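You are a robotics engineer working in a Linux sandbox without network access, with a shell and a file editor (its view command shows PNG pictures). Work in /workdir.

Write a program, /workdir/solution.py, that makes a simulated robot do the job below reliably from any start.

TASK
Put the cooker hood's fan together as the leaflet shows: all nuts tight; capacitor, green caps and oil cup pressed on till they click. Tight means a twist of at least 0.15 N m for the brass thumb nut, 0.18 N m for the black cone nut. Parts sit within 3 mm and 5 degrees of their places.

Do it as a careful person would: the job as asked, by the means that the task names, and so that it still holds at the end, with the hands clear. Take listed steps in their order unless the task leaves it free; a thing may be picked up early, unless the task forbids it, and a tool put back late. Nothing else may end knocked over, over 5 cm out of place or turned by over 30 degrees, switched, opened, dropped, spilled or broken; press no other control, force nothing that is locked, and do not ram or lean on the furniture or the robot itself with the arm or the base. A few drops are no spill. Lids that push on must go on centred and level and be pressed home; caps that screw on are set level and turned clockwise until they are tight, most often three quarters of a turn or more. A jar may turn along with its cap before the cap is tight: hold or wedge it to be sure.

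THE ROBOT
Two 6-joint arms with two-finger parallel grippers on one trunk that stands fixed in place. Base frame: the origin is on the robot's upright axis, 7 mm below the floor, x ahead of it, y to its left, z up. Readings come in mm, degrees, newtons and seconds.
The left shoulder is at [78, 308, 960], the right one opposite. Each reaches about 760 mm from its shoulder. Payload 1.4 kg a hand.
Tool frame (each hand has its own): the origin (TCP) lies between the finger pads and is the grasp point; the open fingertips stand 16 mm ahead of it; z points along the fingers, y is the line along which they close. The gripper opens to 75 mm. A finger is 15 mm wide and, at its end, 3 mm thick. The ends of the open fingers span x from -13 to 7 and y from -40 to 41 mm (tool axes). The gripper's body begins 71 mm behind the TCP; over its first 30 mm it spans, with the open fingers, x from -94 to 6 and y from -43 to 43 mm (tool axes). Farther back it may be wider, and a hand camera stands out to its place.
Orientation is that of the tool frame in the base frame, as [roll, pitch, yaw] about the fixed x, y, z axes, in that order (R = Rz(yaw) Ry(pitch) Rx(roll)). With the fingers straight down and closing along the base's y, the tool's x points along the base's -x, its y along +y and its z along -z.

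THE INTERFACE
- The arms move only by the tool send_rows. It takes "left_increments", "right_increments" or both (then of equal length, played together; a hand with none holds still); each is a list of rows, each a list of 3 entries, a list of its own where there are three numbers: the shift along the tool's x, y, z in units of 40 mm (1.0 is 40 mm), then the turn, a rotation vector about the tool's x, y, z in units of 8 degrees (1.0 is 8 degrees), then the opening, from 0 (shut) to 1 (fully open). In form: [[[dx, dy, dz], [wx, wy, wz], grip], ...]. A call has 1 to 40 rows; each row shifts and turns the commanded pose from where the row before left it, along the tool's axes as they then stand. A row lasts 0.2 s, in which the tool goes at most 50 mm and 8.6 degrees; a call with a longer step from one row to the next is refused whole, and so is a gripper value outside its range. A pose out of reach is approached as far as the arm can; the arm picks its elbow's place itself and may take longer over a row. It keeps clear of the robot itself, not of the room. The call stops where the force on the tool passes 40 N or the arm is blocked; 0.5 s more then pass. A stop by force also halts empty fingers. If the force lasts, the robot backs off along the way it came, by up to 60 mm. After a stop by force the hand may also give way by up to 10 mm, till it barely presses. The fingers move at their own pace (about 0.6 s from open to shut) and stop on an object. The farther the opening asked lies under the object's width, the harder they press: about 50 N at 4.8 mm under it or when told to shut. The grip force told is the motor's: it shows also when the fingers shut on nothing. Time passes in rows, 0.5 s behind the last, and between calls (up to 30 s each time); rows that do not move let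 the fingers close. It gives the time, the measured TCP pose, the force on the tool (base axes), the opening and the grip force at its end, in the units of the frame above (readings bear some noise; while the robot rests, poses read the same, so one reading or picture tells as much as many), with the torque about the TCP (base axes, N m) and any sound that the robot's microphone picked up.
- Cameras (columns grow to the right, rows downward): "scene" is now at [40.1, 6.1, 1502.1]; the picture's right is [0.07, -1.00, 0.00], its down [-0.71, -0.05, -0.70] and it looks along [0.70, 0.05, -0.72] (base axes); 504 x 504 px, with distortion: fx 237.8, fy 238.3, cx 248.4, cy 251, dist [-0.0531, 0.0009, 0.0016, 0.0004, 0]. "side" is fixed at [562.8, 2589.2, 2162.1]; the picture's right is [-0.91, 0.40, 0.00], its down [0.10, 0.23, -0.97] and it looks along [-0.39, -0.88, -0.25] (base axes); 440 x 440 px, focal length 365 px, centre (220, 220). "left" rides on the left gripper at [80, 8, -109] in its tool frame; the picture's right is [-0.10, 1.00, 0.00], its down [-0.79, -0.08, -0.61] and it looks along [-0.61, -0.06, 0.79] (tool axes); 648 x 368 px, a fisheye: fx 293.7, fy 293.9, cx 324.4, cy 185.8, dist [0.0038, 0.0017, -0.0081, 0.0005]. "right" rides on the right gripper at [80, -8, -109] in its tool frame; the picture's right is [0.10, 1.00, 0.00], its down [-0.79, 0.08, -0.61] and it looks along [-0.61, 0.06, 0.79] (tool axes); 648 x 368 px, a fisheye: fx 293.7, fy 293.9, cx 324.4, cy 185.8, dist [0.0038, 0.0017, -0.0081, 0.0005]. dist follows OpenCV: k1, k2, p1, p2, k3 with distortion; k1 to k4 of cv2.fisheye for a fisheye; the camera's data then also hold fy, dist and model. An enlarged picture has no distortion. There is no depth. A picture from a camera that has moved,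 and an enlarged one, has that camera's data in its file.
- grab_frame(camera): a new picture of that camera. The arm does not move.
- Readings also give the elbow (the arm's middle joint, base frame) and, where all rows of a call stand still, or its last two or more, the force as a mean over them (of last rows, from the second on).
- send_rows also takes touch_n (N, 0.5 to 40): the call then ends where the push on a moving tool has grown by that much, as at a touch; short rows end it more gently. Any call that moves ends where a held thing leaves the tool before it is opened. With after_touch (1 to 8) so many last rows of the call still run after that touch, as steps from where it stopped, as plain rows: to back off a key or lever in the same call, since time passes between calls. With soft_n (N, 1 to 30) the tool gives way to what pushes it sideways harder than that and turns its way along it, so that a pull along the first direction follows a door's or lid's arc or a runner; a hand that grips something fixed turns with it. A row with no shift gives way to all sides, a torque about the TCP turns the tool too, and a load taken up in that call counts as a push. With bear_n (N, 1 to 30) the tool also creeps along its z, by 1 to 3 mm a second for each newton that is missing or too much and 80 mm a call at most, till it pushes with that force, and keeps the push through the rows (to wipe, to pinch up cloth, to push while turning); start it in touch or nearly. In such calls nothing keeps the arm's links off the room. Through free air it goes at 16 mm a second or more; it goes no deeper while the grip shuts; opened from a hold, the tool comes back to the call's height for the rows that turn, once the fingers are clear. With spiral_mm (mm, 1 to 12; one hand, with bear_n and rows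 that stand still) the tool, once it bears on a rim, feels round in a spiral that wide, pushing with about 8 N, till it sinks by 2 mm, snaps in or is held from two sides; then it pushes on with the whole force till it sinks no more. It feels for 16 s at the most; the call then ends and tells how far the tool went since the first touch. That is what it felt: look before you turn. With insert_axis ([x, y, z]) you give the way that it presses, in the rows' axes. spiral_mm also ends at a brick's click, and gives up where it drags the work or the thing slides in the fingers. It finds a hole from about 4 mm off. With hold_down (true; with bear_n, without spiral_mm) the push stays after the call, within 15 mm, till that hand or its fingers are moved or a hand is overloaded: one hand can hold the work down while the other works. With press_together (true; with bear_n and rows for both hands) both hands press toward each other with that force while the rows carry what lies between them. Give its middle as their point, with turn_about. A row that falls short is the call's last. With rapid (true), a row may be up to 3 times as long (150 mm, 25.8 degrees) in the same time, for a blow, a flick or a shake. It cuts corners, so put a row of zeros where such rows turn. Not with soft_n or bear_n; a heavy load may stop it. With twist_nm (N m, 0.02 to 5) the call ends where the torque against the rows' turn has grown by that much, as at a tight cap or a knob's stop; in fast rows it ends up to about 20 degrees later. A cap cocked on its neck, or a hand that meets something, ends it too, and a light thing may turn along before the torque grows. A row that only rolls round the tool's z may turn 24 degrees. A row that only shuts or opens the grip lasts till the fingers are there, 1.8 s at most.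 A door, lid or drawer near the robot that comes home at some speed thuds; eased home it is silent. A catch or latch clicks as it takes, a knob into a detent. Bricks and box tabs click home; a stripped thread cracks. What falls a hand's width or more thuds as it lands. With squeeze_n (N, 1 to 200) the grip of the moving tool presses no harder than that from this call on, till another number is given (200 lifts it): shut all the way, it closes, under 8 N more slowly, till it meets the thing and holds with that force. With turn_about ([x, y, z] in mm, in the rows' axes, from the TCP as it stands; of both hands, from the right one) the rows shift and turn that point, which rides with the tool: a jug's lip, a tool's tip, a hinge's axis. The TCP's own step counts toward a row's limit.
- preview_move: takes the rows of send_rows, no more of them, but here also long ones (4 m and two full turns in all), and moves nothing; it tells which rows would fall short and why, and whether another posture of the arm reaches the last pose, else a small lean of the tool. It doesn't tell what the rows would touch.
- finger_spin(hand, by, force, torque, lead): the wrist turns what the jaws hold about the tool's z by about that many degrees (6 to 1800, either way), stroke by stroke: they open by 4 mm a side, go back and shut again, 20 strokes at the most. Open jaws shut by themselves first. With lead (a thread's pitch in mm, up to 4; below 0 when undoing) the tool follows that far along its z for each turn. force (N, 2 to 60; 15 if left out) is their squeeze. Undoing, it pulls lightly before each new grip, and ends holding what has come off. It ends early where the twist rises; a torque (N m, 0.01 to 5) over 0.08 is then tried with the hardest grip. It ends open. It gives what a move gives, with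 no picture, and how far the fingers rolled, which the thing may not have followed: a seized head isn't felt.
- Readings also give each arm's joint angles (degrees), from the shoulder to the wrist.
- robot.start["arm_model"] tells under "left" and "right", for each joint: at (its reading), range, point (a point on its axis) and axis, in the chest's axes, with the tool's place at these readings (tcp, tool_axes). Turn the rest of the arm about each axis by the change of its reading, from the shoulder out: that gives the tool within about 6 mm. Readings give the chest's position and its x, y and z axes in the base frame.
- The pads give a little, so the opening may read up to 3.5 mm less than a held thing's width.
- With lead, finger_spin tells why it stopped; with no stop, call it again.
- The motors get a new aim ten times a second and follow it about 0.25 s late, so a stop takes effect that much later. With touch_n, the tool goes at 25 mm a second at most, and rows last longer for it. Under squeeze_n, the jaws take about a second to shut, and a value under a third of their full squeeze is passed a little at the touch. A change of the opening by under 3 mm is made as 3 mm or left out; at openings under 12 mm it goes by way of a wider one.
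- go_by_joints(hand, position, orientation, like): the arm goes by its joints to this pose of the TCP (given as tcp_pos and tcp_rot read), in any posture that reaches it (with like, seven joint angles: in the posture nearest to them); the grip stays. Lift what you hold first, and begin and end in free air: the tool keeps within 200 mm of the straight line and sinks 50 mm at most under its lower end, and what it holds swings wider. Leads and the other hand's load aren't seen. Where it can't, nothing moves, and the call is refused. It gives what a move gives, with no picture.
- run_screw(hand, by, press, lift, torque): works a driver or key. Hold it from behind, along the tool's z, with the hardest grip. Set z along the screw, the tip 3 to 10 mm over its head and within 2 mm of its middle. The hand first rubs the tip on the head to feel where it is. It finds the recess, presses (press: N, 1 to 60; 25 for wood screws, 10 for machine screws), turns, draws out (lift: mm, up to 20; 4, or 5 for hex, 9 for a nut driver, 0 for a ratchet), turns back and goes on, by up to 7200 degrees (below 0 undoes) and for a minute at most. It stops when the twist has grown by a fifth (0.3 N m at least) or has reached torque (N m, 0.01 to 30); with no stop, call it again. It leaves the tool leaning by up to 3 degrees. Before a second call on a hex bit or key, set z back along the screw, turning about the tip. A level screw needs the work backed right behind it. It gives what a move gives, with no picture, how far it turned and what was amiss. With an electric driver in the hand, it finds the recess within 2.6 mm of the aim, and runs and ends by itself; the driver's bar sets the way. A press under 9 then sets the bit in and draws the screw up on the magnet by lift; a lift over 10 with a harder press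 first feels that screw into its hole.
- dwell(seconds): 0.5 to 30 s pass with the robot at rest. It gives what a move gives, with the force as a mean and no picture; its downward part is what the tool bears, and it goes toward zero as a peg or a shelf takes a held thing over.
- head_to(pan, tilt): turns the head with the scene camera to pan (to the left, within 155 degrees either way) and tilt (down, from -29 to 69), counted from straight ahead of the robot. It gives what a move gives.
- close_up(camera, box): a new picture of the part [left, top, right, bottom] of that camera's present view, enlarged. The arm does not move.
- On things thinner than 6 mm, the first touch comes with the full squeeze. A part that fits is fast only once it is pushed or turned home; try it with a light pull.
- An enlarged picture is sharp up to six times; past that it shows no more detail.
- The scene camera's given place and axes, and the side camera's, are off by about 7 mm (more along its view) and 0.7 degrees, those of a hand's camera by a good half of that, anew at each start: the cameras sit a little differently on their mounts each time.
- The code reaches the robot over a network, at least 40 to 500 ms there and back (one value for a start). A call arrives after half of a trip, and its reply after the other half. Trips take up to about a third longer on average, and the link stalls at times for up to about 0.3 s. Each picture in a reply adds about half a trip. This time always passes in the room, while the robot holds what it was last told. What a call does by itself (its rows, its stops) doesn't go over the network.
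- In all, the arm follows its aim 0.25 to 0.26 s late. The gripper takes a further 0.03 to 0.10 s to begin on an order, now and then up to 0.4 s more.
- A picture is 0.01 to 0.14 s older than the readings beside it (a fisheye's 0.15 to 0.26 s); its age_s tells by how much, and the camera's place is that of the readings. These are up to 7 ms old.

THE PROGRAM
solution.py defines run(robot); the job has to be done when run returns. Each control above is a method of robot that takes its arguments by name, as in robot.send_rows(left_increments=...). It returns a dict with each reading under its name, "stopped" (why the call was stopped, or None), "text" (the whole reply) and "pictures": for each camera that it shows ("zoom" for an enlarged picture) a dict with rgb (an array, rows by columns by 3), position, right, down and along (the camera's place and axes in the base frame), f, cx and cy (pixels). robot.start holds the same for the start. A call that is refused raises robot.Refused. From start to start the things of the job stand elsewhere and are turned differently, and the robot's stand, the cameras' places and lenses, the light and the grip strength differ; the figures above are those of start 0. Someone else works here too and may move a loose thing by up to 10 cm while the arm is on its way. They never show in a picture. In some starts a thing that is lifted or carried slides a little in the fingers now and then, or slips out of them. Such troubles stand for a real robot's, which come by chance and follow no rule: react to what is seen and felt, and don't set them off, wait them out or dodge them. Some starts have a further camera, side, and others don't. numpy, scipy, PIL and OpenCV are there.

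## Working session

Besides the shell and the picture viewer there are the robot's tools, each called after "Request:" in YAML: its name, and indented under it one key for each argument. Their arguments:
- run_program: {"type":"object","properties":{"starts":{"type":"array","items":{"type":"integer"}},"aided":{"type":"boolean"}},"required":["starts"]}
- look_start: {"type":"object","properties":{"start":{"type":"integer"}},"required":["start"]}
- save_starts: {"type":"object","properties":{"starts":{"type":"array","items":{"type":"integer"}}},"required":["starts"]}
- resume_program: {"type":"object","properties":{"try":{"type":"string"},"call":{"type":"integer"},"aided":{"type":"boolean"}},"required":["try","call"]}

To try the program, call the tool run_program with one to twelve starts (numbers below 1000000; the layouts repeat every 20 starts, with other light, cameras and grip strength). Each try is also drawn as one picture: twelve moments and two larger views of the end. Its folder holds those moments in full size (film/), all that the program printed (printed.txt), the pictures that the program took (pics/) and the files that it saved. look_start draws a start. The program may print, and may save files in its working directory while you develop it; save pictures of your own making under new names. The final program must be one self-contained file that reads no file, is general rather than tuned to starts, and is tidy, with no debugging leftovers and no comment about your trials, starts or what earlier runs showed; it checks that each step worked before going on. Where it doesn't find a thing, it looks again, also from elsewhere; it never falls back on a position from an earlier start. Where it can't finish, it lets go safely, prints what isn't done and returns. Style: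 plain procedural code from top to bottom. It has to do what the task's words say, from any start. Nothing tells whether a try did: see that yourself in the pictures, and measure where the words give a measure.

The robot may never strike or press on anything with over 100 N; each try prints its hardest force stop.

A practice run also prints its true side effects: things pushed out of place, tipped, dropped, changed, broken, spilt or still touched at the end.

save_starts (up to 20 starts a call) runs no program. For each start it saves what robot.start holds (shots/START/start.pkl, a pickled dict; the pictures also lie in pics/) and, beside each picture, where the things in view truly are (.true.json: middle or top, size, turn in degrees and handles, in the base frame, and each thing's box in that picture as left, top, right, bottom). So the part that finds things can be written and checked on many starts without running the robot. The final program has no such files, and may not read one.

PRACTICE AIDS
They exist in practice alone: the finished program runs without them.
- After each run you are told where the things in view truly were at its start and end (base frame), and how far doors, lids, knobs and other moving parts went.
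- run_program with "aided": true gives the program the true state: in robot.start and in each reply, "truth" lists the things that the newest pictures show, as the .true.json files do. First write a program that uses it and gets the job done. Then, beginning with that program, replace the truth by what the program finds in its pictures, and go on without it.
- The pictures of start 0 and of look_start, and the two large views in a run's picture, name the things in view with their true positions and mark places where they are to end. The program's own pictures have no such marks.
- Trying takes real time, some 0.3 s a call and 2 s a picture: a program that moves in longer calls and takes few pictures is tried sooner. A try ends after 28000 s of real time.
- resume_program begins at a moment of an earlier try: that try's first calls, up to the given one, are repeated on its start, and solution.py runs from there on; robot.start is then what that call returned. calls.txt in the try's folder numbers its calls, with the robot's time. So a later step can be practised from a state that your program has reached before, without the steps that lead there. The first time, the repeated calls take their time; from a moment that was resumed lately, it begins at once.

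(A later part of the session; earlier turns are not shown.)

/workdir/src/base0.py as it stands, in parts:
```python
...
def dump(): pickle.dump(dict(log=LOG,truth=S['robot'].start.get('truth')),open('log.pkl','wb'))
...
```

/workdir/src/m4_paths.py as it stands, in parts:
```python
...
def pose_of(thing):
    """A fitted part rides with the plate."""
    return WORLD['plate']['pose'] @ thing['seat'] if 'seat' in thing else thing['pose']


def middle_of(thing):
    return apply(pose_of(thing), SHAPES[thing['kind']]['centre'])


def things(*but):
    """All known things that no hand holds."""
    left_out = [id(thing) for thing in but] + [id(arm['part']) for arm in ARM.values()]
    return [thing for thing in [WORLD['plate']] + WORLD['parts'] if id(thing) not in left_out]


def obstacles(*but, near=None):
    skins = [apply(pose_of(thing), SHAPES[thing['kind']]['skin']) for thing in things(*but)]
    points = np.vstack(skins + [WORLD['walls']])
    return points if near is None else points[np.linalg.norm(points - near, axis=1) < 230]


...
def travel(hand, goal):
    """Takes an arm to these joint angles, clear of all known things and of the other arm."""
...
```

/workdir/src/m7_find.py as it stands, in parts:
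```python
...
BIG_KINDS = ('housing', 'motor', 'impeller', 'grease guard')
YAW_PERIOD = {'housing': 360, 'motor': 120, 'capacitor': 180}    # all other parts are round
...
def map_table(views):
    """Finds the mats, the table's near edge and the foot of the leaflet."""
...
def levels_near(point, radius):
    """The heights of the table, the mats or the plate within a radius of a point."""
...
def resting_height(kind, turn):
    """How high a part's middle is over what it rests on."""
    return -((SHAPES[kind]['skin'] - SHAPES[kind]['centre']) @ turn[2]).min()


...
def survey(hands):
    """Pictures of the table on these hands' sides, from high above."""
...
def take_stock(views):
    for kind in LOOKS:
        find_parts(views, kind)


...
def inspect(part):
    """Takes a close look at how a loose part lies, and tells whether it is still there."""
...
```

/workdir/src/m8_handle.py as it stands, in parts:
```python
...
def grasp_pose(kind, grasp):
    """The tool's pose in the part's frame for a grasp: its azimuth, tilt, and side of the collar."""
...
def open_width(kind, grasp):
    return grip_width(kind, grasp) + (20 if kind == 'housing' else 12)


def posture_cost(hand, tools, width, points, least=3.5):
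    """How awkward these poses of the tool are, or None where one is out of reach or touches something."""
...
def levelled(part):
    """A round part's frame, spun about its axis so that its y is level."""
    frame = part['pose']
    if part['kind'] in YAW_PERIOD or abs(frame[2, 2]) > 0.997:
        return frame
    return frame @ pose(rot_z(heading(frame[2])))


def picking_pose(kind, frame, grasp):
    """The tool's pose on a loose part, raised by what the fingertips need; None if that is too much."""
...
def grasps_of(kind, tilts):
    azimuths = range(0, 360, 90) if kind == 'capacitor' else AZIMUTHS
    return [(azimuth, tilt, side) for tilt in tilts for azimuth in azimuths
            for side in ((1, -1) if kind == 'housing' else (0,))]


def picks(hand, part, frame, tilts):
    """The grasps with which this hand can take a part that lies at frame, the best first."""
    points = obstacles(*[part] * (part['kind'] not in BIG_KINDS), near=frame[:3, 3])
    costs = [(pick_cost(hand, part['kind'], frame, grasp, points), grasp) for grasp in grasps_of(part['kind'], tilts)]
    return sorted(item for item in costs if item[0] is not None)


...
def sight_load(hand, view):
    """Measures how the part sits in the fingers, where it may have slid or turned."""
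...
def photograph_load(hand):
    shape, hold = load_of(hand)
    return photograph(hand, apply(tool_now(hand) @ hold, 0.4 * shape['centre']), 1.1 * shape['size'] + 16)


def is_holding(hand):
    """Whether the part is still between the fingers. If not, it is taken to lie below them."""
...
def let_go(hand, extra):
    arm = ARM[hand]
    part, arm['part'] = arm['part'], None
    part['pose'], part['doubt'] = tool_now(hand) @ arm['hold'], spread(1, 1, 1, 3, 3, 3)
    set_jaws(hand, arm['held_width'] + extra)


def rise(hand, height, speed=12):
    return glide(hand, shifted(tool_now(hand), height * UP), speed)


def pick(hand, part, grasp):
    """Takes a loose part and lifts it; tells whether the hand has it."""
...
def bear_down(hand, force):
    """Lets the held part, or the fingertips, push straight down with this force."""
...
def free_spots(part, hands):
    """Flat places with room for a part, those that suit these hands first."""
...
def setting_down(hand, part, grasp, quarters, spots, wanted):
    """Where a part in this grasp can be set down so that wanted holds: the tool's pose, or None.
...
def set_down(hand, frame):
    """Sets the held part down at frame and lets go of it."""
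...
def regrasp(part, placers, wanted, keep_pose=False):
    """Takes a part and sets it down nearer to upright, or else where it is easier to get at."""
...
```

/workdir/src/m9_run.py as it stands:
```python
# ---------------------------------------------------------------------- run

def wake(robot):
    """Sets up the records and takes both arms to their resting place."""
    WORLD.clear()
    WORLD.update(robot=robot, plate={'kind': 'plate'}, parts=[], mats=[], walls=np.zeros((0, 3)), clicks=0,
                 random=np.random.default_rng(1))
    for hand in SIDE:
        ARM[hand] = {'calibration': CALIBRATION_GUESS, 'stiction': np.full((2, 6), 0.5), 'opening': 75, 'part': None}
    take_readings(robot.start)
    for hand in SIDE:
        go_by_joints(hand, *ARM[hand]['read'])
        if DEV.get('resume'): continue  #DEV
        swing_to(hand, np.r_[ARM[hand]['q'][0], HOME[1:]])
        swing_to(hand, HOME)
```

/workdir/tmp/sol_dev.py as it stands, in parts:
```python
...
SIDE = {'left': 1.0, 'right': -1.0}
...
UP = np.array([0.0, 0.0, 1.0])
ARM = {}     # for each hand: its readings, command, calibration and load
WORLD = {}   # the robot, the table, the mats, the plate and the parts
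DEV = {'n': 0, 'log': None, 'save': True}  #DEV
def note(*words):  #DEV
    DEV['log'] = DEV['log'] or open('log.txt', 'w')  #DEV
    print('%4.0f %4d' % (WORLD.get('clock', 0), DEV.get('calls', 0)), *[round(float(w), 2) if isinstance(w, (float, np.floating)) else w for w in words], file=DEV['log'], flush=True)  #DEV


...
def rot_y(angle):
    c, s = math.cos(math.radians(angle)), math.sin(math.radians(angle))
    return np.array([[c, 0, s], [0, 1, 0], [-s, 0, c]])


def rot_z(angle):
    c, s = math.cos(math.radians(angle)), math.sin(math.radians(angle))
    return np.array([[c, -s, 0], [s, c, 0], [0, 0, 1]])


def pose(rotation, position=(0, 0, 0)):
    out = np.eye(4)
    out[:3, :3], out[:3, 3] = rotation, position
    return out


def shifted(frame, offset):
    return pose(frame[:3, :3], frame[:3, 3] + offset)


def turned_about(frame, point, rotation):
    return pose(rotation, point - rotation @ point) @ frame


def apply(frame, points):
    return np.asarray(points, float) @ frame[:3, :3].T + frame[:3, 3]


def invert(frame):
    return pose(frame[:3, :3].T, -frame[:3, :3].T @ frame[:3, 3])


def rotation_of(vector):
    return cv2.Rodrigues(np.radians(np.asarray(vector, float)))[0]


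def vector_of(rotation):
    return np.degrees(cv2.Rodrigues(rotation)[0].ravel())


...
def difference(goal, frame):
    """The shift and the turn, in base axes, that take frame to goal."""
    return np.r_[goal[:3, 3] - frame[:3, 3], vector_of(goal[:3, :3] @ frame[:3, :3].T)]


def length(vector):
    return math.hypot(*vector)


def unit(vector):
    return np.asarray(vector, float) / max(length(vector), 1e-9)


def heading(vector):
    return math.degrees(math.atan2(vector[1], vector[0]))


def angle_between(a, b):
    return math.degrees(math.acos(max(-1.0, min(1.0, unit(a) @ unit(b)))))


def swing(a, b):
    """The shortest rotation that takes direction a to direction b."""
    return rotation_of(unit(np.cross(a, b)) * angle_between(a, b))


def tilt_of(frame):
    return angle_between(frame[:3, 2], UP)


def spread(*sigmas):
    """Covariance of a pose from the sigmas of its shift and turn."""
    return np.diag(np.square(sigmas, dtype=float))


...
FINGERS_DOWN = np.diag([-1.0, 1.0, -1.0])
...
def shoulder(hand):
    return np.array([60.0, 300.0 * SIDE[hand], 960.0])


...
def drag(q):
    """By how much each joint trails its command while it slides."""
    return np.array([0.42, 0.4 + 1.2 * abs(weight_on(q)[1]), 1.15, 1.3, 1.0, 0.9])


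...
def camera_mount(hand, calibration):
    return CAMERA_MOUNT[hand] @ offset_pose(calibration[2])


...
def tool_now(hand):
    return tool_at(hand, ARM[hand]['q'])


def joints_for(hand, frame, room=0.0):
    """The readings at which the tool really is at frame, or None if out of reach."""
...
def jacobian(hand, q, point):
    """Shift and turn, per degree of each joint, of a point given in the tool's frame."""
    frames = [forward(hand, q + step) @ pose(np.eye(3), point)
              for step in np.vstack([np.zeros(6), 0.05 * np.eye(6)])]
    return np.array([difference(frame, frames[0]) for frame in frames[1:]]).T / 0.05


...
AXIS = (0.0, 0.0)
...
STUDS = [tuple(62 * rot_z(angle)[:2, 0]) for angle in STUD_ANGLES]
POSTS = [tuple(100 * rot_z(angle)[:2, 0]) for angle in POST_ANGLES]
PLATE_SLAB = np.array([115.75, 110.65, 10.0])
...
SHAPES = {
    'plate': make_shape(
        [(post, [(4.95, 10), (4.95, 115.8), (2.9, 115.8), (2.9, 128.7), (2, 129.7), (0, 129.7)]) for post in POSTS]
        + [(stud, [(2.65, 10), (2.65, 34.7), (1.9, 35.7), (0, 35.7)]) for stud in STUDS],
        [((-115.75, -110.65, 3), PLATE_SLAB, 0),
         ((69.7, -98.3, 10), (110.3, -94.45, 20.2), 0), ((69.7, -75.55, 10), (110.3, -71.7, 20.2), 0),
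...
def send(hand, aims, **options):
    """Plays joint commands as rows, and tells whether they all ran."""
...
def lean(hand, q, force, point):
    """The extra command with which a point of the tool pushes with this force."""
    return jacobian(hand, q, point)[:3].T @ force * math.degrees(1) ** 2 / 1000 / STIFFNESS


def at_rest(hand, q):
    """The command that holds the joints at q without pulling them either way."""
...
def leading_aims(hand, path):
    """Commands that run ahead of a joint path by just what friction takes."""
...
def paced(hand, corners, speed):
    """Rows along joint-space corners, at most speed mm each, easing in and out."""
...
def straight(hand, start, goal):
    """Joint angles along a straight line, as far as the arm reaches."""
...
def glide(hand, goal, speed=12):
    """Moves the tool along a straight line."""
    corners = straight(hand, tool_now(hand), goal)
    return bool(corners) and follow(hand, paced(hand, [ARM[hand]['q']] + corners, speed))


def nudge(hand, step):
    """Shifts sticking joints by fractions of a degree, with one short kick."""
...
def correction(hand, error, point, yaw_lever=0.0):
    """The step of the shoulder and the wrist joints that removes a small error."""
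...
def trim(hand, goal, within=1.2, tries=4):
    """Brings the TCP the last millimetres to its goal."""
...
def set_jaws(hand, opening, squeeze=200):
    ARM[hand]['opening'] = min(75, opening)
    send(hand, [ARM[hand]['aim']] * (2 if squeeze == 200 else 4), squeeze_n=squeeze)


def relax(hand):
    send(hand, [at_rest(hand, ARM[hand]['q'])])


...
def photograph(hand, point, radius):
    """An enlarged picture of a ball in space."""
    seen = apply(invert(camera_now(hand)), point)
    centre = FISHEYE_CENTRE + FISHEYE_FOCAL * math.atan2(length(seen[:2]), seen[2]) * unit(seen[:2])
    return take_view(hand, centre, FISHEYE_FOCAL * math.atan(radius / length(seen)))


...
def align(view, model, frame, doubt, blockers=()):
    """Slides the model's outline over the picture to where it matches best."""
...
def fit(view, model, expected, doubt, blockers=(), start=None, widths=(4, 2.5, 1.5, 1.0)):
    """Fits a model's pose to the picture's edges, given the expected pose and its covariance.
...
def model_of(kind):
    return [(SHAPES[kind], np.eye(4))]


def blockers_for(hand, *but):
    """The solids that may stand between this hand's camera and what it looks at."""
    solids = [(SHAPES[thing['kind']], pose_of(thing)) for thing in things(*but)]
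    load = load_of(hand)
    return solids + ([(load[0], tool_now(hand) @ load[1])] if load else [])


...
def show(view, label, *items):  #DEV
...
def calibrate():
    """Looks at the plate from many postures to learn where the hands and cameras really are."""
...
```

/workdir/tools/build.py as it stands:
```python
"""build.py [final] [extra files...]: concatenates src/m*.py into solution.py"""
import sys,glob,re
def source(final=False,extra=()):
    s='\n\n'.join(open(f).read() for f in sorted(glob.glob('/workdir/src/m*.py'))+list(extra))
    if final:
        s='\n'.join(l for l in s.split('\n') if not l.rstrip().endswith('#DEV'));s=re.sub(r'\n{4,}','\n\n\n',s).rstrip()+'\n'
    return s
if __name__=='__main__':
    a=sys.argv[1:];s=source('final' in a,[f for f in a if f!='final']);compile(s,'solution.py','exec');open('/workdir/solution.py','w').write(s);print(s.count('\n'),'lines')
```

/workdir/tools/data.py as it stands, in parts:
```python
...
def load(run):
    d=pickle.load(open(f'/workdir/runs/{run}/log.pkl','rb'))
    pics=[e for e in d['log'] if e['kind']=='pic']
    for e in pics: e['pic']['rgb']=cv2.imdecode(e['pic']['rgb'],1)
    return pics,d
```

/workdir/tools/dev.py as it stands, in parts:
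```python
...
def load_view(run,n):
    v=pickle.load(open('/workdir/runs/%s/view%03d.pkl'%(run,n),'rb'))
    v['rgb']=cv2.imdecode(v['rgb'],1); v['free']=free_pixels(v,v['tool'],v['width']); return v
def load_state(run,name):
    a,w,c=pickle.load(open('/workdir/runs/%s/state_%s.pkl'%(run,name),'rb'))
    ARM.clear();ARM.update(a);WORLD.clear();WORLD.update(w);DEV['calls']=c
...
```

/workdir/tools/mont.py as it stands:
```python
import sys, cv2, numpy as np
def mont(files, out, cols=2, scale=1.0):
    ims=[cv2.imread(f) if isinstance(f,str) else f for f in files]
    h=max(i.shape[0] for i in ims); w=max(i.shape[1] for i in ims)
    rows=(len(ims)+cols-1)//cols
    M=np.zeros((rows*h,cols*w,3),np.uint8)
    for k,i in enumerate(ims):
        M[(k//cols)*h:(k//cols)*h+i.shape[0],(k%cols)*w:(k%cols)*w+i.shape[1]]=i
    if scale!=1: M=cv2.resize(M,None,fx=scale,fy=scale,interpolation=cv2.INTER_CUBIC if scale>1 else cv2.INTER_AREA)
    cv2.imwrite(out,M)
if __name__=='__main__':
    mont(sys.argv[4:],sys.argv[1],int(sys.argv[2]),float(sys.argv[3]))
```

```bash
cd /workdir && cat > src/m8b_seat.py <<'EOF'
# ------------------------------------------------------------- seating a part

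# The leaflet's steps: the kind, its places on the plate, its height over the table
# when it is home, and its height when it first meets what it goes on.
STEPS = {'capacitor': ([(90, -85)], 10, 20.2), 'rubber mount': (STUDS, 10, 35.7), 'motor': ([AXIS], 22, 35.7),
         'thumb nut': (STUDS, 26, 35.7), 'spacer': ([AXIS], 53, 95), 'impeller': ([AXIS], 65, 95),
         'cone nut': ([AXIS], 83, 95), 'housing': ([AXIS], 12, 25.7), 'green cap': (POSTS, 120, 129.7),
         'grease guard': ([AXIS], 125.5, 134), 'oil cup': ([AXIS], 153, 167.5)}
CLICKING = ('capacitor', 'green cap', 'oil cup')
SCREWED = {'thumb nut': 0.15, 'cone nut': 0.18}      # the twist, in N m, that counts as tight
CENTRED_ON = {'spacer': 'motor', 'impeller': 'motor', 'cone nut': 'motor', 'grease guard': 'housing',
              'oil cup': 'grease guard'}
MATING_RING = {'motor': (62, 0), 'housing': (100, 104), 'grease guard': (49, 0)}    # radius and height


def fitted(kind=None):
    return [part for part in things() if 'seat' in part and kind in (None, part['kind'])]


def home_of(kind, place):
    """A part's place in the plate's frame."""
    if kind in CENTRED_ON:
        place = fitted(CENTRED_ON[kind])[0]['seat'][:2, 3]
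    return pose(np.eye(3), (*place, STEPS[kind][1]))


def over(seat, height):
    """The pose above a seat at this height over the table."""
    return WORLD['plate']['pose'] @ pose(seat[:3, :3], (*seat[:2, 3], height))


def approach_height(kind, seat):
    """The height at which a part clears all that stands round its place."""
    standing = np.vstack([apply(part.get('seat', np.eye(4)), SHAPES[part['kind']]['skin'])
                          for part in [WORLD['plate']] + fitted()])
    near = np.hypot(*(standing - seat[:3, 3]).T[:2]) < SHAPES[kind]['girth'] + 8
    return standing[near, 2].max() + 16


def placings(hand, kind, home):
    """The cost and the azimuth on the plate of the best way to seat a part in each class of grasp."""
    top = approach_height(kind, home)
    frames = [over(home, height) for height in np.linspace(home[2, 3], top, 3 + int((top - home[2, 3]) / 45))]
    points = obstacles(near=frames[1][:3, 3] + 60 * UP)
    best = {}
    for grasp in grasps_of(kind, UPRIGHT_TILTS):
        azimuth, tilt, side = grasp
        grip = grasp_pose(kind, grasp)
        cost = posture_cost(hand, [frame @ grip for frame in frames], open_width(kind, grasp) - 3, points, 1.5)
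        if cost is not None:
            cost += abs(tilt - 12) * (1 if kind in CLICKING else 0.5)
            key = azimuth % YAW_PERIOD.get(kind, 15), tilt, side
            best[key] = min(best.get(key, (math.inf,)), (cost, azimuth))
    return best


def best_transfer(part, frame, ways):
    """The best hand and grasp with which a part goes from frame straight to its seat, or None."""
    options = []
    for hand in SIDE:
        for cost, grasp in picks(hand, part, frame, {key[1] for key in ways[hand]}):
            key = grasp[0] % YAW_PERIOD.get(part['kind'], 15), *grasp[1:]
            if key in ways[hand]:
                options.append((cost + ways[hand][key][0], hand, grasp, ways[hand][key][1] - grasp[0]))
    return min(options, default=None)


def sight_assembly(hand, view, doubt, *but):
    """Measures where the plate, with all that is on it, lies as this hand sees it."""
    plate = WORLD['plate']
    parts = [part for part in fitted() if part['home'] and all(part is not other for other in but)]
    model = model_of('plate') + [(SHAPES[part['kind']], part['seat']) for part in parts]
    blockers = blockers_for(hand, plate, *parts)
    found = fit(view, model, plate['pose'], doubt, blockers, widths=(5, 3, 2, 1.3, 1))
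    note('assembly', view['n'], found['score'], difference(found['pose'], plate['pose']))  #DEV
    DEV['assembly'] = (model, found['pose'], blockers)  #DEV
    if found['score'] > 0.35:
        plate['pose'], plate['doubt'] = found['pose'], found['doubt']
    return found['score'] > 0.35


def level_plate():
    frame = WORLD['plate']['pose']
    WORLD['plate']['pose'] = pose(rot_z(heading(frame[:3, 0])), (*frame[:2, 3], WORLD['table']))


def sight_widely(hand, *but):
    """A first, wide look at the assembly from a new posture."""
    level_plate()
    top = max([part['seat'][2, 3] for part in fitted()], default=0)
    view = photograph(hand, apply(WORLD['plate']['pose'], (10 + 0.6 * top) * UP), 200)
    seen = sight_assembly(hand, view, spread(2, 2, 1, 0.3, 0.3, 0.5), *but)
    show(view, 'wide', DEV['assembly'])  #DEV
    return seen


def misfit(hand, seat):
    """Looks at the held part and its place. Gives the shift that takes its holes to the tips, and the turn."""
    arm = ARM[hand]
    kind = arm['part']['kind']
    view = photograph_load(hand)
    sight_load(hand, view)
    sight_assembly(hand, view, WORLD['plate']['doubt'] + spread(0.3, 0.3, 0.3, 0.05, 0.05, 0.05))
    ring = pose(np.eye(3), MATING_RING.get(kind, (0, 0))[1] * UP)
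    here, goal = tool_now(hand) @ arm['hold'] @ ring, over(seat, STEPS[kind][2]) @ ring
    error = difference(goal, here)
    if kind not in YAW_PERIOD:
        error[3:] = vector_of(swing(here[:3, 2], goal[:3, 2]))
    note('misfit', error)  #DEV
    show(view, '%.1f %.1f %.1f' % tuple(error[:3]), DEV['assembly'], (model_of(kind), tool_now(hand) @ arm['hold']))  #DEV
    return error


def mating_point(hand):
    """The middle of the held part's holes, in the tool's frame."""
    return apply(ARM[hand]['hold'], MATING_RING.get(ARM[hand]['part']['kind'], (0, 0))[1] * UP)


def shift_load(hand, step, speed=6):
    tool = tool_now(hand)
    return glide(hand, shifted(turned_about(tool, apply(tool, mating_point(hand)), rotation_of(step[3:])), step[:3]), speed)


def line_up(hand, seat, offset):
    """Aims the held part so that a turn of the shoulder joint alone lands it on its place; gives the gap."""
    arm = ARM[hand]
    kind = arm['part']['kind']
    radius = MATING_RING.get(kind, (20,))[0]
    for turn in range(14):
        error = misfit(hand, seat)
        gap, hover = -error[2], 2.5 + radius * math.radians(length(error[3:5]))
        arc = jacobian(hand, arm['q'], mating_point(hand))[:3, 1]
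        error[:3] -= arc * error[2] / arc[2] - offset
        yaw_lever = radius * (kind in YAW_PERIOD)
        miss = math.hypot(*error[:2], yaw_lever * math.radians(error[5]))
        if miss < 0.2 + 0.04 * turn and gap < hover + 2.5:
            break
        step = correction(hand, error, mating_point(hand), yaw_lever)
        step[1] += (hover - gap) / arc[2]
        step[1] *= not -1.8 < step[1] * arc[2] < 1
        nudge(hand, step)
    note('lined up', turn, miss, gap)  #DEV
    return gap


def land(hand, gap):
    """Lowers the part with the shoulder joint alone, so that the other joints keep their aim."""
    arm = ARM[hand]
    rest, shoulder_joint = at_rest(hand, arm['q']), np.eye(6)[1]
    turn = (gap + 2) / -jacobian(hand, arm['q'], mating_point(hand))[2, 1] + 0.8
    send(hand, [rest + shoulder_joint * (drag(arm['q'])[1] + turn * t) for t in np.linspace(0, 1, 8)])


def engage(hand, seat):
    """Gets the held part started on its stud, shaft or rim, and tells whether it is."""
    arm = ARM[hand]
    kind = arm['part']['kind']
    for attempt in range(8):
        error = misfit(hand, seat)
        for hover in (30, 8, 8):
            if -error[2] > hover + 6 or hover == 8 and (length(error[3:5]) > 1.2 or length(error[:2]) > 4):
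                shift_load(hand, error + np.r_[hover * UP, 0, 0, 0], 10)
                sight_widely(hand)
                error = misfit(hand, seat)
        if not is_holding(hand) or length(error[3:5]) > 6:
            return False
        land(hand, line_up(hand, seat, 0.15 * attempt * rot_z(137 * attempt)[:, 0] * (attempt > 1)))
        error = misfit(hand, seat)
        note('LANDED', kind, attempt, error, arm['force'])  #DEV
        if error[2] > (1.3 if kind in SCREWED else 2.5) and length(error[:2]) < 2.5:
            return True
        if abs(error[2]) < 2.5 and kind not in BIG_KINDS:
            ray = mating_point(hand) - camera_mount(hand, arm['calibration'])[:3, 3]
            arm['hold'] = shifted(arm['hold'], 0.7 * unit(ray) * error[2] / min(-0.5, tool_now(hand)[2, :3] @ unit(ray)))
        rise(hand, max(error[2], 0) + 5, 6)
    return False


def push_home(hand, depth):
    """Lowers the held part by this much and presses it down, till it clicks if it is to click."""
    kind, clicks = ARM[hand]['part']['kind'], WORLD['clicks']
    if depth > 3:
        rise(hand, -depth, 5)
    for force in (8, 14, 20, 26, 31) if kind in CLICKING else (5,):
        bear_down(hand, force)
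        note('bear', force, ARM[hand]['force'], tool_now(hand)[:3, 3], ARM[hand]['width'])  #DEV
        if WORLD['clicks'] > clicks:
            break
    relax(hand)


def measure_seat(hand, part):
    """Measures how a part sits on the assembly, and tells whether it is there at all."""
    kind = part['kind']
    sight_widely(hand, part)
    view, blockers = photograph(hand, middle_of(part), 1.1 * SHAPES[kind]['size'] + 20), blockers_for(hand, part)
    sight_assembly(hand, view, WORLD['plate']['doubt'] + spread(0.1, 0.1, 0.1, 0.02, 0.02, 0.02), part)
    found = fit(view, model_of(kind), pose_of(part), spread(0.5, 0.5, 3, 2, 2, 1), blockers, widths=(7, 4, 2.5, 1.5, 1))
    show(view, 'seat %.2f' % found['score'], DEV['assembly'], (model_of(kind), found['pose'], blockers))  #DEV
    note('SEAT', kind, view['n'], found['score'], (invert(WORLD['plate']['pose']) @ found['pose'])[:3, 3], tilt_of(found['pose']))  #DEV
    if found['score'] > 0.4:
        part['seat'] = invert(WORLD['plate']['pose']) @ found['pose']
    return found['score'] > 0.4


def put_on(hand, seat):
    """Carries the held part to its seat, puts it on and lets go; tells whether it went on."""
    part, clicks = ARM[hand]['part'], WORLD['clicks']
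    kind = part['kind']
    _, home, entry = STEPS[kind]
    above = joints_for(hand, over(seat, approach_height(kind, seat)) @ invert(ARM[hand]['hold']), -3)
    if above is None or not (travel(hand, above) and is_holding(hand) and sight_widely(hand) and engage(hand, seat)):
        return False
    if kind in SCREWED:
        relax(hand)
    else:
        push_home(hand, (tool_now(hand) @ ARM[hand]['hold'] - over(seat, home))[2, 3])
    let_go(hand, 18 if kind == 'housing' else 9)
    height = (part['pose'] - WORLD['plate']['pose'])[2, 3]
    part.update(seat=pose(seat[:3, :3], (*seat[:2, 3], max(home, height))), home=False, clicked=WORLD['clicks'] > clicks)
    rise(hand, 25)
    return True
EOF
cat > src/m8c_screw.py <<'EOF'
# ------------------------------------------------------------------ screwing
EOF
cat > src/m8d_plate.py <<'EOF'
# ------------------------------------------------- pulling the plate within reach

def in_the_way(shift):
    """The loose parts, and whether a mat or the table's edge, lie in the plate's way to this shift."""
    frames = [shifted(WORLD['plate']['pose'], shift * t) for t in (0.3, 0.65, 1)]
    rim = np.vstack([apply(frame, SHAPES['plate']['skin'][SHAPES['plate']['skin'][:, 2] < 5]) for frame in frames])
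    barred = apply(invert(WORLD['bench']), rim)[:, 0].min() < WORLD['edge'] + 12 or any(
        (np.abs(apply(invert(mat), rim)) < corner + 12)[:, :2].all(axis=1).any() for mat, corner in WORLD['mats'])
    parts = [part for part in WORLD['parts'] if any(
        (np.abs(apply(invert(frame) @ part['pose'], SHAPES[part['kind']]['skin'])) < PLATE_SLAB + 10)[:, :2].all(axis=1).any()
        for frame in frames)]
    return parts, barred


def best_shift(fixed):
    """The shift that brings the plate nearest to both arms; parts in its way count against it."""
    def cost(shift):
        parts, barred = in_the_way(shift)
        middle = WORLD['plate']['pose'][:3, 3] + shift
        strain = sum(max(0, length((middle - shoulder(hand))[:2]) - 400) ** 2 for hand in SIDE) / 200
        return strain + shift.any() * (15 + 999 * barred + len(parts) * (999 if fixed else 30)) + 0.05 * length(shift)

    shifts = [WORLD['bench'][:3, :3] @ (-depth, across, 0) for depth in range(0, 130, 10) for across in range(-24, 25, 8)]
    return min(shifts, key=cost)


def pull_plate(shift):
    """Slides the plate by one of its posts or studs, on the side to which it goes."""
    plate = WORLD['plate']
    handles = [(*post, 85, 10) for post in POSTS] + [(*stud, 24, 5.5) for stud in STUDS]
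    options = []
    for *handle, width in handles:
        point = apply(plate['pose'], handle)
        askew = angle_between((point - plate['pose'][:3, 3]) * (1, 1, 0), shift)
        others, own = obstacles(plate, near=point), obstacles(near=point)
        for hand, azimuth, tilt in itertools.product(SIDE, AZIMUTHS, UPRIGHT_TILTS if askew < 50 else ()):
            axes = rot_z(azimuth) @ rot_y(-tilt) @ FINGERS_DOWN
            tool = pose(axes, point - axes @ PAD)
            taking = posture_cost(hand, [shifted(tool, height * UP) for height in (0, 20, 40)], width + 20, own, 6)
            pulling = taking and posture_cost(hand, [shifted(tool, shift * t + height * UP) for t, height in ((0.5, 0), (1, 0), (1, 40))], width + 20, others, 6)
            if pulling:
                options.append((taking + pulling + 2 * askew, hand, azimuth, tilt, width, tool))
    if not options:
        return
    _, hand, azimuth, tilt, width, tool = min(options, key=lambda option: option[0])
    note('PULL', hand, azimuth, tilt, width, shift)  #DEV
    grip, before = invert(plate['pose']) @ tool, plate['pose']
    ARM[hand]['opening'] = width + 20
    if not (travel(hand, joints_for(hand, shifted(tool, 40 * UP))) and sight_widely(hand)):
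        return
    glide(hand, plate['pose'] @ grip)
    trim(hand, plate['pose'] @ grip)
    set_jaws(hand, 0)
    start = tool_now(hand)
    path = paced(hand, [ARM[hand]['q']] + straight(hand, start, shifted(start, shift)), 7)
    send(hand, [aim + lean(hand, q, 4 * unit(shift), PAD) for q, aim in zip(path, leading_aims(hand, path))])
    relax(hand)
    plate['pose'] = shifted(plate['pose'], (tool_now(hand) - start)[:3, 3])
    set_jaws(hand, width + 20)
    rise(hand, 30)
    find_plate(hand, apply(plate['pose'], grip[:3, 3]), 6)
    note('pulled', difference(plate['pose'], before))  #DEV


def find_plate(hand, pivot, sway):
    """Finds the plate again after it has slid, and turned about a point."""
    plate = WORLD['plate']
    level_plate()
    view = photograph(hand, middle_of(plate), 220)
    model = model_of('plate') + [(SHAPES[part['kind']], part['seat']) for part in fitted()]
    blockers, doubt = blockers_for(hand, plate, *fitted()), spread(sway, sway, 1, 0.3, 0.3, 3)
    guesses = [align(view, model, turned_about(plate['pose'], pivot, rot_z(yaw)), doubt, blockers) for yaw in range(-30, 31, 2)]
    fits = [fit(view, model, guess, doubt, blockers, guess, (8, 5, 3.5, 2.5, 1.5, 1))
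            for guess, _ in sorted(guesses, key=lambda guess: -guess[1])[:4]]
    found = max(fits, key=lambda other: other['score'])
    show(view, 'plate %.2f' % found['score'], (model, found['pose'], blockers))  #DEV
    note('find plate', view['n'], found['score'])  #DEV
    if found['score'] > 0.45:
        plate['pose'] = found['pose']
    return found['score'] > 0.45


def bring_plate():
    """Clears the plate's way and pulls it to where the hands can work on it from above."""
    for _ in range(5):
        shift = best_shift(False)
        parts = in_the_way(shift)[0]
        if not shift.any() or not parts:
            break
        hands = sorted(SIDE, key=lambda hand: length(middle_of(parts[0]) - shoulder(hand)))
        if inspect(parts[0]) and not regrasp(parts[0], hands, lambda frame: True):
            break
    for _ in range(2):
        shift = best_shift(True)
        if shift.any():
            pull_plate(shift)
EOF
cat >> src/m9_run.py <<'EOF'


def next_loose(kind):
    """A loose part of this kind, looked for again if none is known."""
    for hands in ((), ('left', 'right')):
        if hands:
            take_stock(survey(hands))
        loose = [part for part in things() if part['kind'] == kind and 'seat' not in part]
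        if loose:
            return min(loose, key=lambda part: (part.get('tries', 0) // 4, middle_of(part)[0]))
    raise RuntimeError('a %s was not found' % kind)


def put_aside(hand, grasp):
    """Sets down a part that cannot be seated in its present grasp."""
    part = ARM[hand]['part']
    target = setting_down(hand, part, grasp, 0, free_spots(part, [hand]), lambda frame: True)
    if target is not None:
        set_down(hand, target)
    if ARM[hand]['part']:
        raise RuntimeError('there is no room to set the %s down' % part['kind'])


def fetch_and_put_on(kind, place):
    """Gets a part of this kind onto its place, standing it upright first if need be."""
    home = home_of(kind, place)
    for attempt in range(12):
        part = next_loose(kind)
        part['tries'] = part.get('tries', 0) + 1
        if not inspect(part):
            continue
        level_plate()
        ways = {hand: placings(hand, kind, home) for hand in SIDE}
        ease = {hand: min(ways[hand].values(), default=(999,))[0] for hand in SIDE}
        part['pose'] = levelled(part)
        plan = best_transfer(part, part['pose'], ways)
        note('PLAN', kind, plan, ease, time.process_time())  #DEV
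        limit = min(ease.values()) + 45 + 12 * attempt
        if plan is None or plan[0] > limit:
            if regrasp(part, sorted(SIDE, key=ease.get), lambda frame: (best_transfer(part, frame, ways) or (999,))[0] < limit) or not plan:
                continue
        _, hand, grasp, yaw = plan
        if pick(hand, part, grasp):
            if put_on(hand, home @ pose(rot_z(yaw))):
                return hand, part
            if is_holding(hand):
                put_aside(hand, grasp)
    raise RuntimeError('a %s could not be put on' % kind)


def mount(kind, place):
    hand, part = fetch_and_put_on(kind, place)
    measure_seat(hand, part)
    part['home'] = True
EOF
cat > tmp/dv.py <<'EOF'
def save_state(name):
    note('STATE',name,'cpu',time.process_time())
    pickle.dump((ARM,{k:v for k,v in WORLD.items() if k!='robot'},DEV['calls'],DEV['n']),open('state_%s.pkl'%name,'wb'))
def resume(robot,run,name):
    a,w,c,*n=pickle.load(open('/workdir/runs/%s/state_%s.pkl'%(run,name),'rb'));ARM.update(a);WORLD.update(w);WORLD['robot']=robot;DEV['calls']=0;DEV['n']=n[0] if n else 100
EOF
sed -i 's/a,w,c=pickle/a,w,c,*_=pickle/' tools/dev.py
cat > tmp/x.py <<'EOF'
def run(robot):
    wake(robot);calibrate();V=survey(('right','left'));map_table(V);take_stock(V);del V;save_state('stock')
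    bring_plate();save_state('plate')
EOF
python3 tools/build.py tmp/dv.py tmp/x.py; cat > tools/u9.py <<'EOF'
from dev import *
import io
s=int(sys.argv[1]);run='023_start%d'%s;load_state(run,'survey');DEV['log']=io.StringIO()
V=[load_view(run,n) for n in range(23,45)];map_table(V);take_stock(V);DEV['log']=sys.stdout
pickle.dump((ARM,WORLD,0),open('/workdir/runs/%s/state_stock.pkl'%run,'wb'))
EOF
cd tools; (for s in 0 1 2 3 4; do python3 u9.py $s; done & for s in 5 6 7 8 9; do python3 u9.py $s; done; wait)
cat > u10.py <<'EOF'
"""dry run of the planner, no robot"""
from dev import *
import dev
def fake_pick(hand,part,grasp):
    tool=picking_pose(part['kind'],part['pose'],grasp);ARM[hand]['opening']=ARM[hand]['width']=open_width(part['kind'],grasp)
    ok=travel(hand,joints_for(hand,shifted(tool,28*UP)));ARM[hand].update(part=part,hold=invert(tool)@part['pose']);OUT.append('%s%s%s'%(hand[0],grasp[1],'' if ok else '!'));return True
def fake_set(hand,frame):
    ok=travel(hand,joints_for(hand,shifted(frame@invert(ARM[hand]['hold']),22*UP),-3));p=ARM[hand]['part'];ARM[hand]['part']=None
    t=round(tilt_of(frame)/90);R=(swing(frame[:3,2],UP*(1-t)) if t!=1 else swing(frame[:3,2],frame[:3,2]*(1,1,0)))@frame[:3,:3];c=SHAPES[p['kind']]['centre'];m=apply(frame,c)
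    m[2]=levels_near(m,1)[0]+resting_height(p['kind'],R);p['pose']=pose(R,m-R@c);OUT.append('v%d%s'%(tilt_of(frame),'' if ok else '!'))
def fake_put(hand,seat):
    p=ARM[hand]['part'];q=joints_for(hand,over(seat,approach_height(p['kind'],seat))@invert(ARM[hand]['hold']),-3);ok=q is not None and travel(hand,q);ARM[hand]['part']=None;p['seat']=seat;p['home']=True;OUT.append(';' if ok else '!;');return True
def fake_follow(hand,path):ARM[hand]['q']=path[-1];return True
def fake_pull(shift):WORLD['plate']['pose']=shifted(WORLD['plate']['pose'],shift);OUT.append('PULL %s'%shift[:2].round())
dev.pick=fake_pick;dev.set_down=fake_set;dev.put_on=fake_put;dev.follow=fake_follow;dev.inspect=lambda p:True;dev.pull_plate=fake_pull;dev.note=lambda *a:None
for s in map(int,sys.argv[1:]):
    load_state('023_start%d'%s,'stock');OUT=[];t=time.time()
    try:
        bring_plate()
        for k,(places,_,_) in STEPS.items():
            OUT.append(k.split()[-1][:5].upper())
            for pl in places:fetch_and_put_on(k,pl)
    except RuntimeError as e:OUT.append(str(e))
    print(s,WORLD['plate']['pose'][:2,3].round(),'%.0fs'%(time.time()-t),' '.join(OUT),flush=True)
EOF
(python3 u10.py 0 1 2 3 4 > ../tmp/o1.txt 2>&1 &  python3 u10.py 5 6 7 8 9 > ../tmp/o2.txt 2>&1; wait; cat ../tmp/o1.txt ../tmp/o2.txt)
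```

```text
2051 lines
0 [467.  49.] 7s l-90 v90 PULL [-88. -26.] CAPAC a capacitor could not be put on
1 [436.  32.] 31s PULL [-109.  -23.] CAPAC r132 v90 r54 v8 r12 ; MOUNT l12 ; l12 ; l24 ; MOTOR r12 ; NUT l18 ; l12 ; l12 ; SPACE r18 ; IMPEL r30 ; NUT r-138 v103 r-48 v12 r18 ; HOUSI l24 ; CAP l12 v0 l36 ; l12 ; l24 ; GUARD a grease guard could not be put on
2 [455. 128.] 1s PULL [-89. -27.] CAPAC a capacitor could not be put on
3 [414. -11.] 32s PULL [-100.    0.] CAPAC r102 v90 r-48 v12 r12 ; MOUNT r138 v92 r54 v8 l24 ; r12 ; l12 ; MOTOR r12 ; NUT l18 ; l12 ; l12 ; SPACE r30 ; IMPEL r30 ; NUT r12 ; HOUSI l24 ; CAP r30 ; l12 ; l24 ; GUARD a grease guard could not be put on
4 [500. 217.] 18s CAPAC r96 v90 r54 v8 r30 ; MOUNT l12 ; l12 ; l12 ; MOTOR l12 ; NUT l12 ; l12 ; l12 ; SPACE r12 v0 l12 ; IMPEL a impeller could not be put on
5 [357.  49.] 1s PULL [-76. -29.] CAPAC a capacitor could not be put on
6 [401.  81.] 26s PULL [-116.  -31.] CAPAC r54 v8 r12 ; MOUNT l12 ; l12 ; l12 ; MOTOR r12 ; NUT l12 ; l12 ; l12 ; SPACE r18 ; IMPEL r36 ; NUT r18 ; HOUSI l30 ; CAP l18 ; l12 ; l18 ; GUARD a grease guard could not be put on
7 [480. -47.] 29s PULL [-88.  24.] CAPAC r102 v90 r-48 v12 r12 ; MOUNT l114 v90 r18 ; r-48 v12 r12 ; l30 ; MOTOR r12 ; NUT l36 ; l12 ; l24 ; SPACE r12 ; IMPEL r24 ; NUT r12 ; HOUSI l36 ; CAP l42 v0 r24 ; l24 ; l42 ; GUARD a grease guard could not be put on
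8 [440. 136.] 1s PULL [-91. -19.] PULL [ -1. -16.] CAPAC a capacitor could not be put on
9 [446.  90.] 26s PULL [-88. -26.] CAPAC r102 v90 r-48 v12 r12 ; MOUNT l12 ; l12 ; l24 ; MOTOR r24 ; NUT l12 ; l12 ; l12 ; SPACE r24 ; IMPEL r36 ; NUT r24 ; HOUSI l18 ; CAP l24 ; l12 ; l12 ; GUARD a grease guard could not be put on
```

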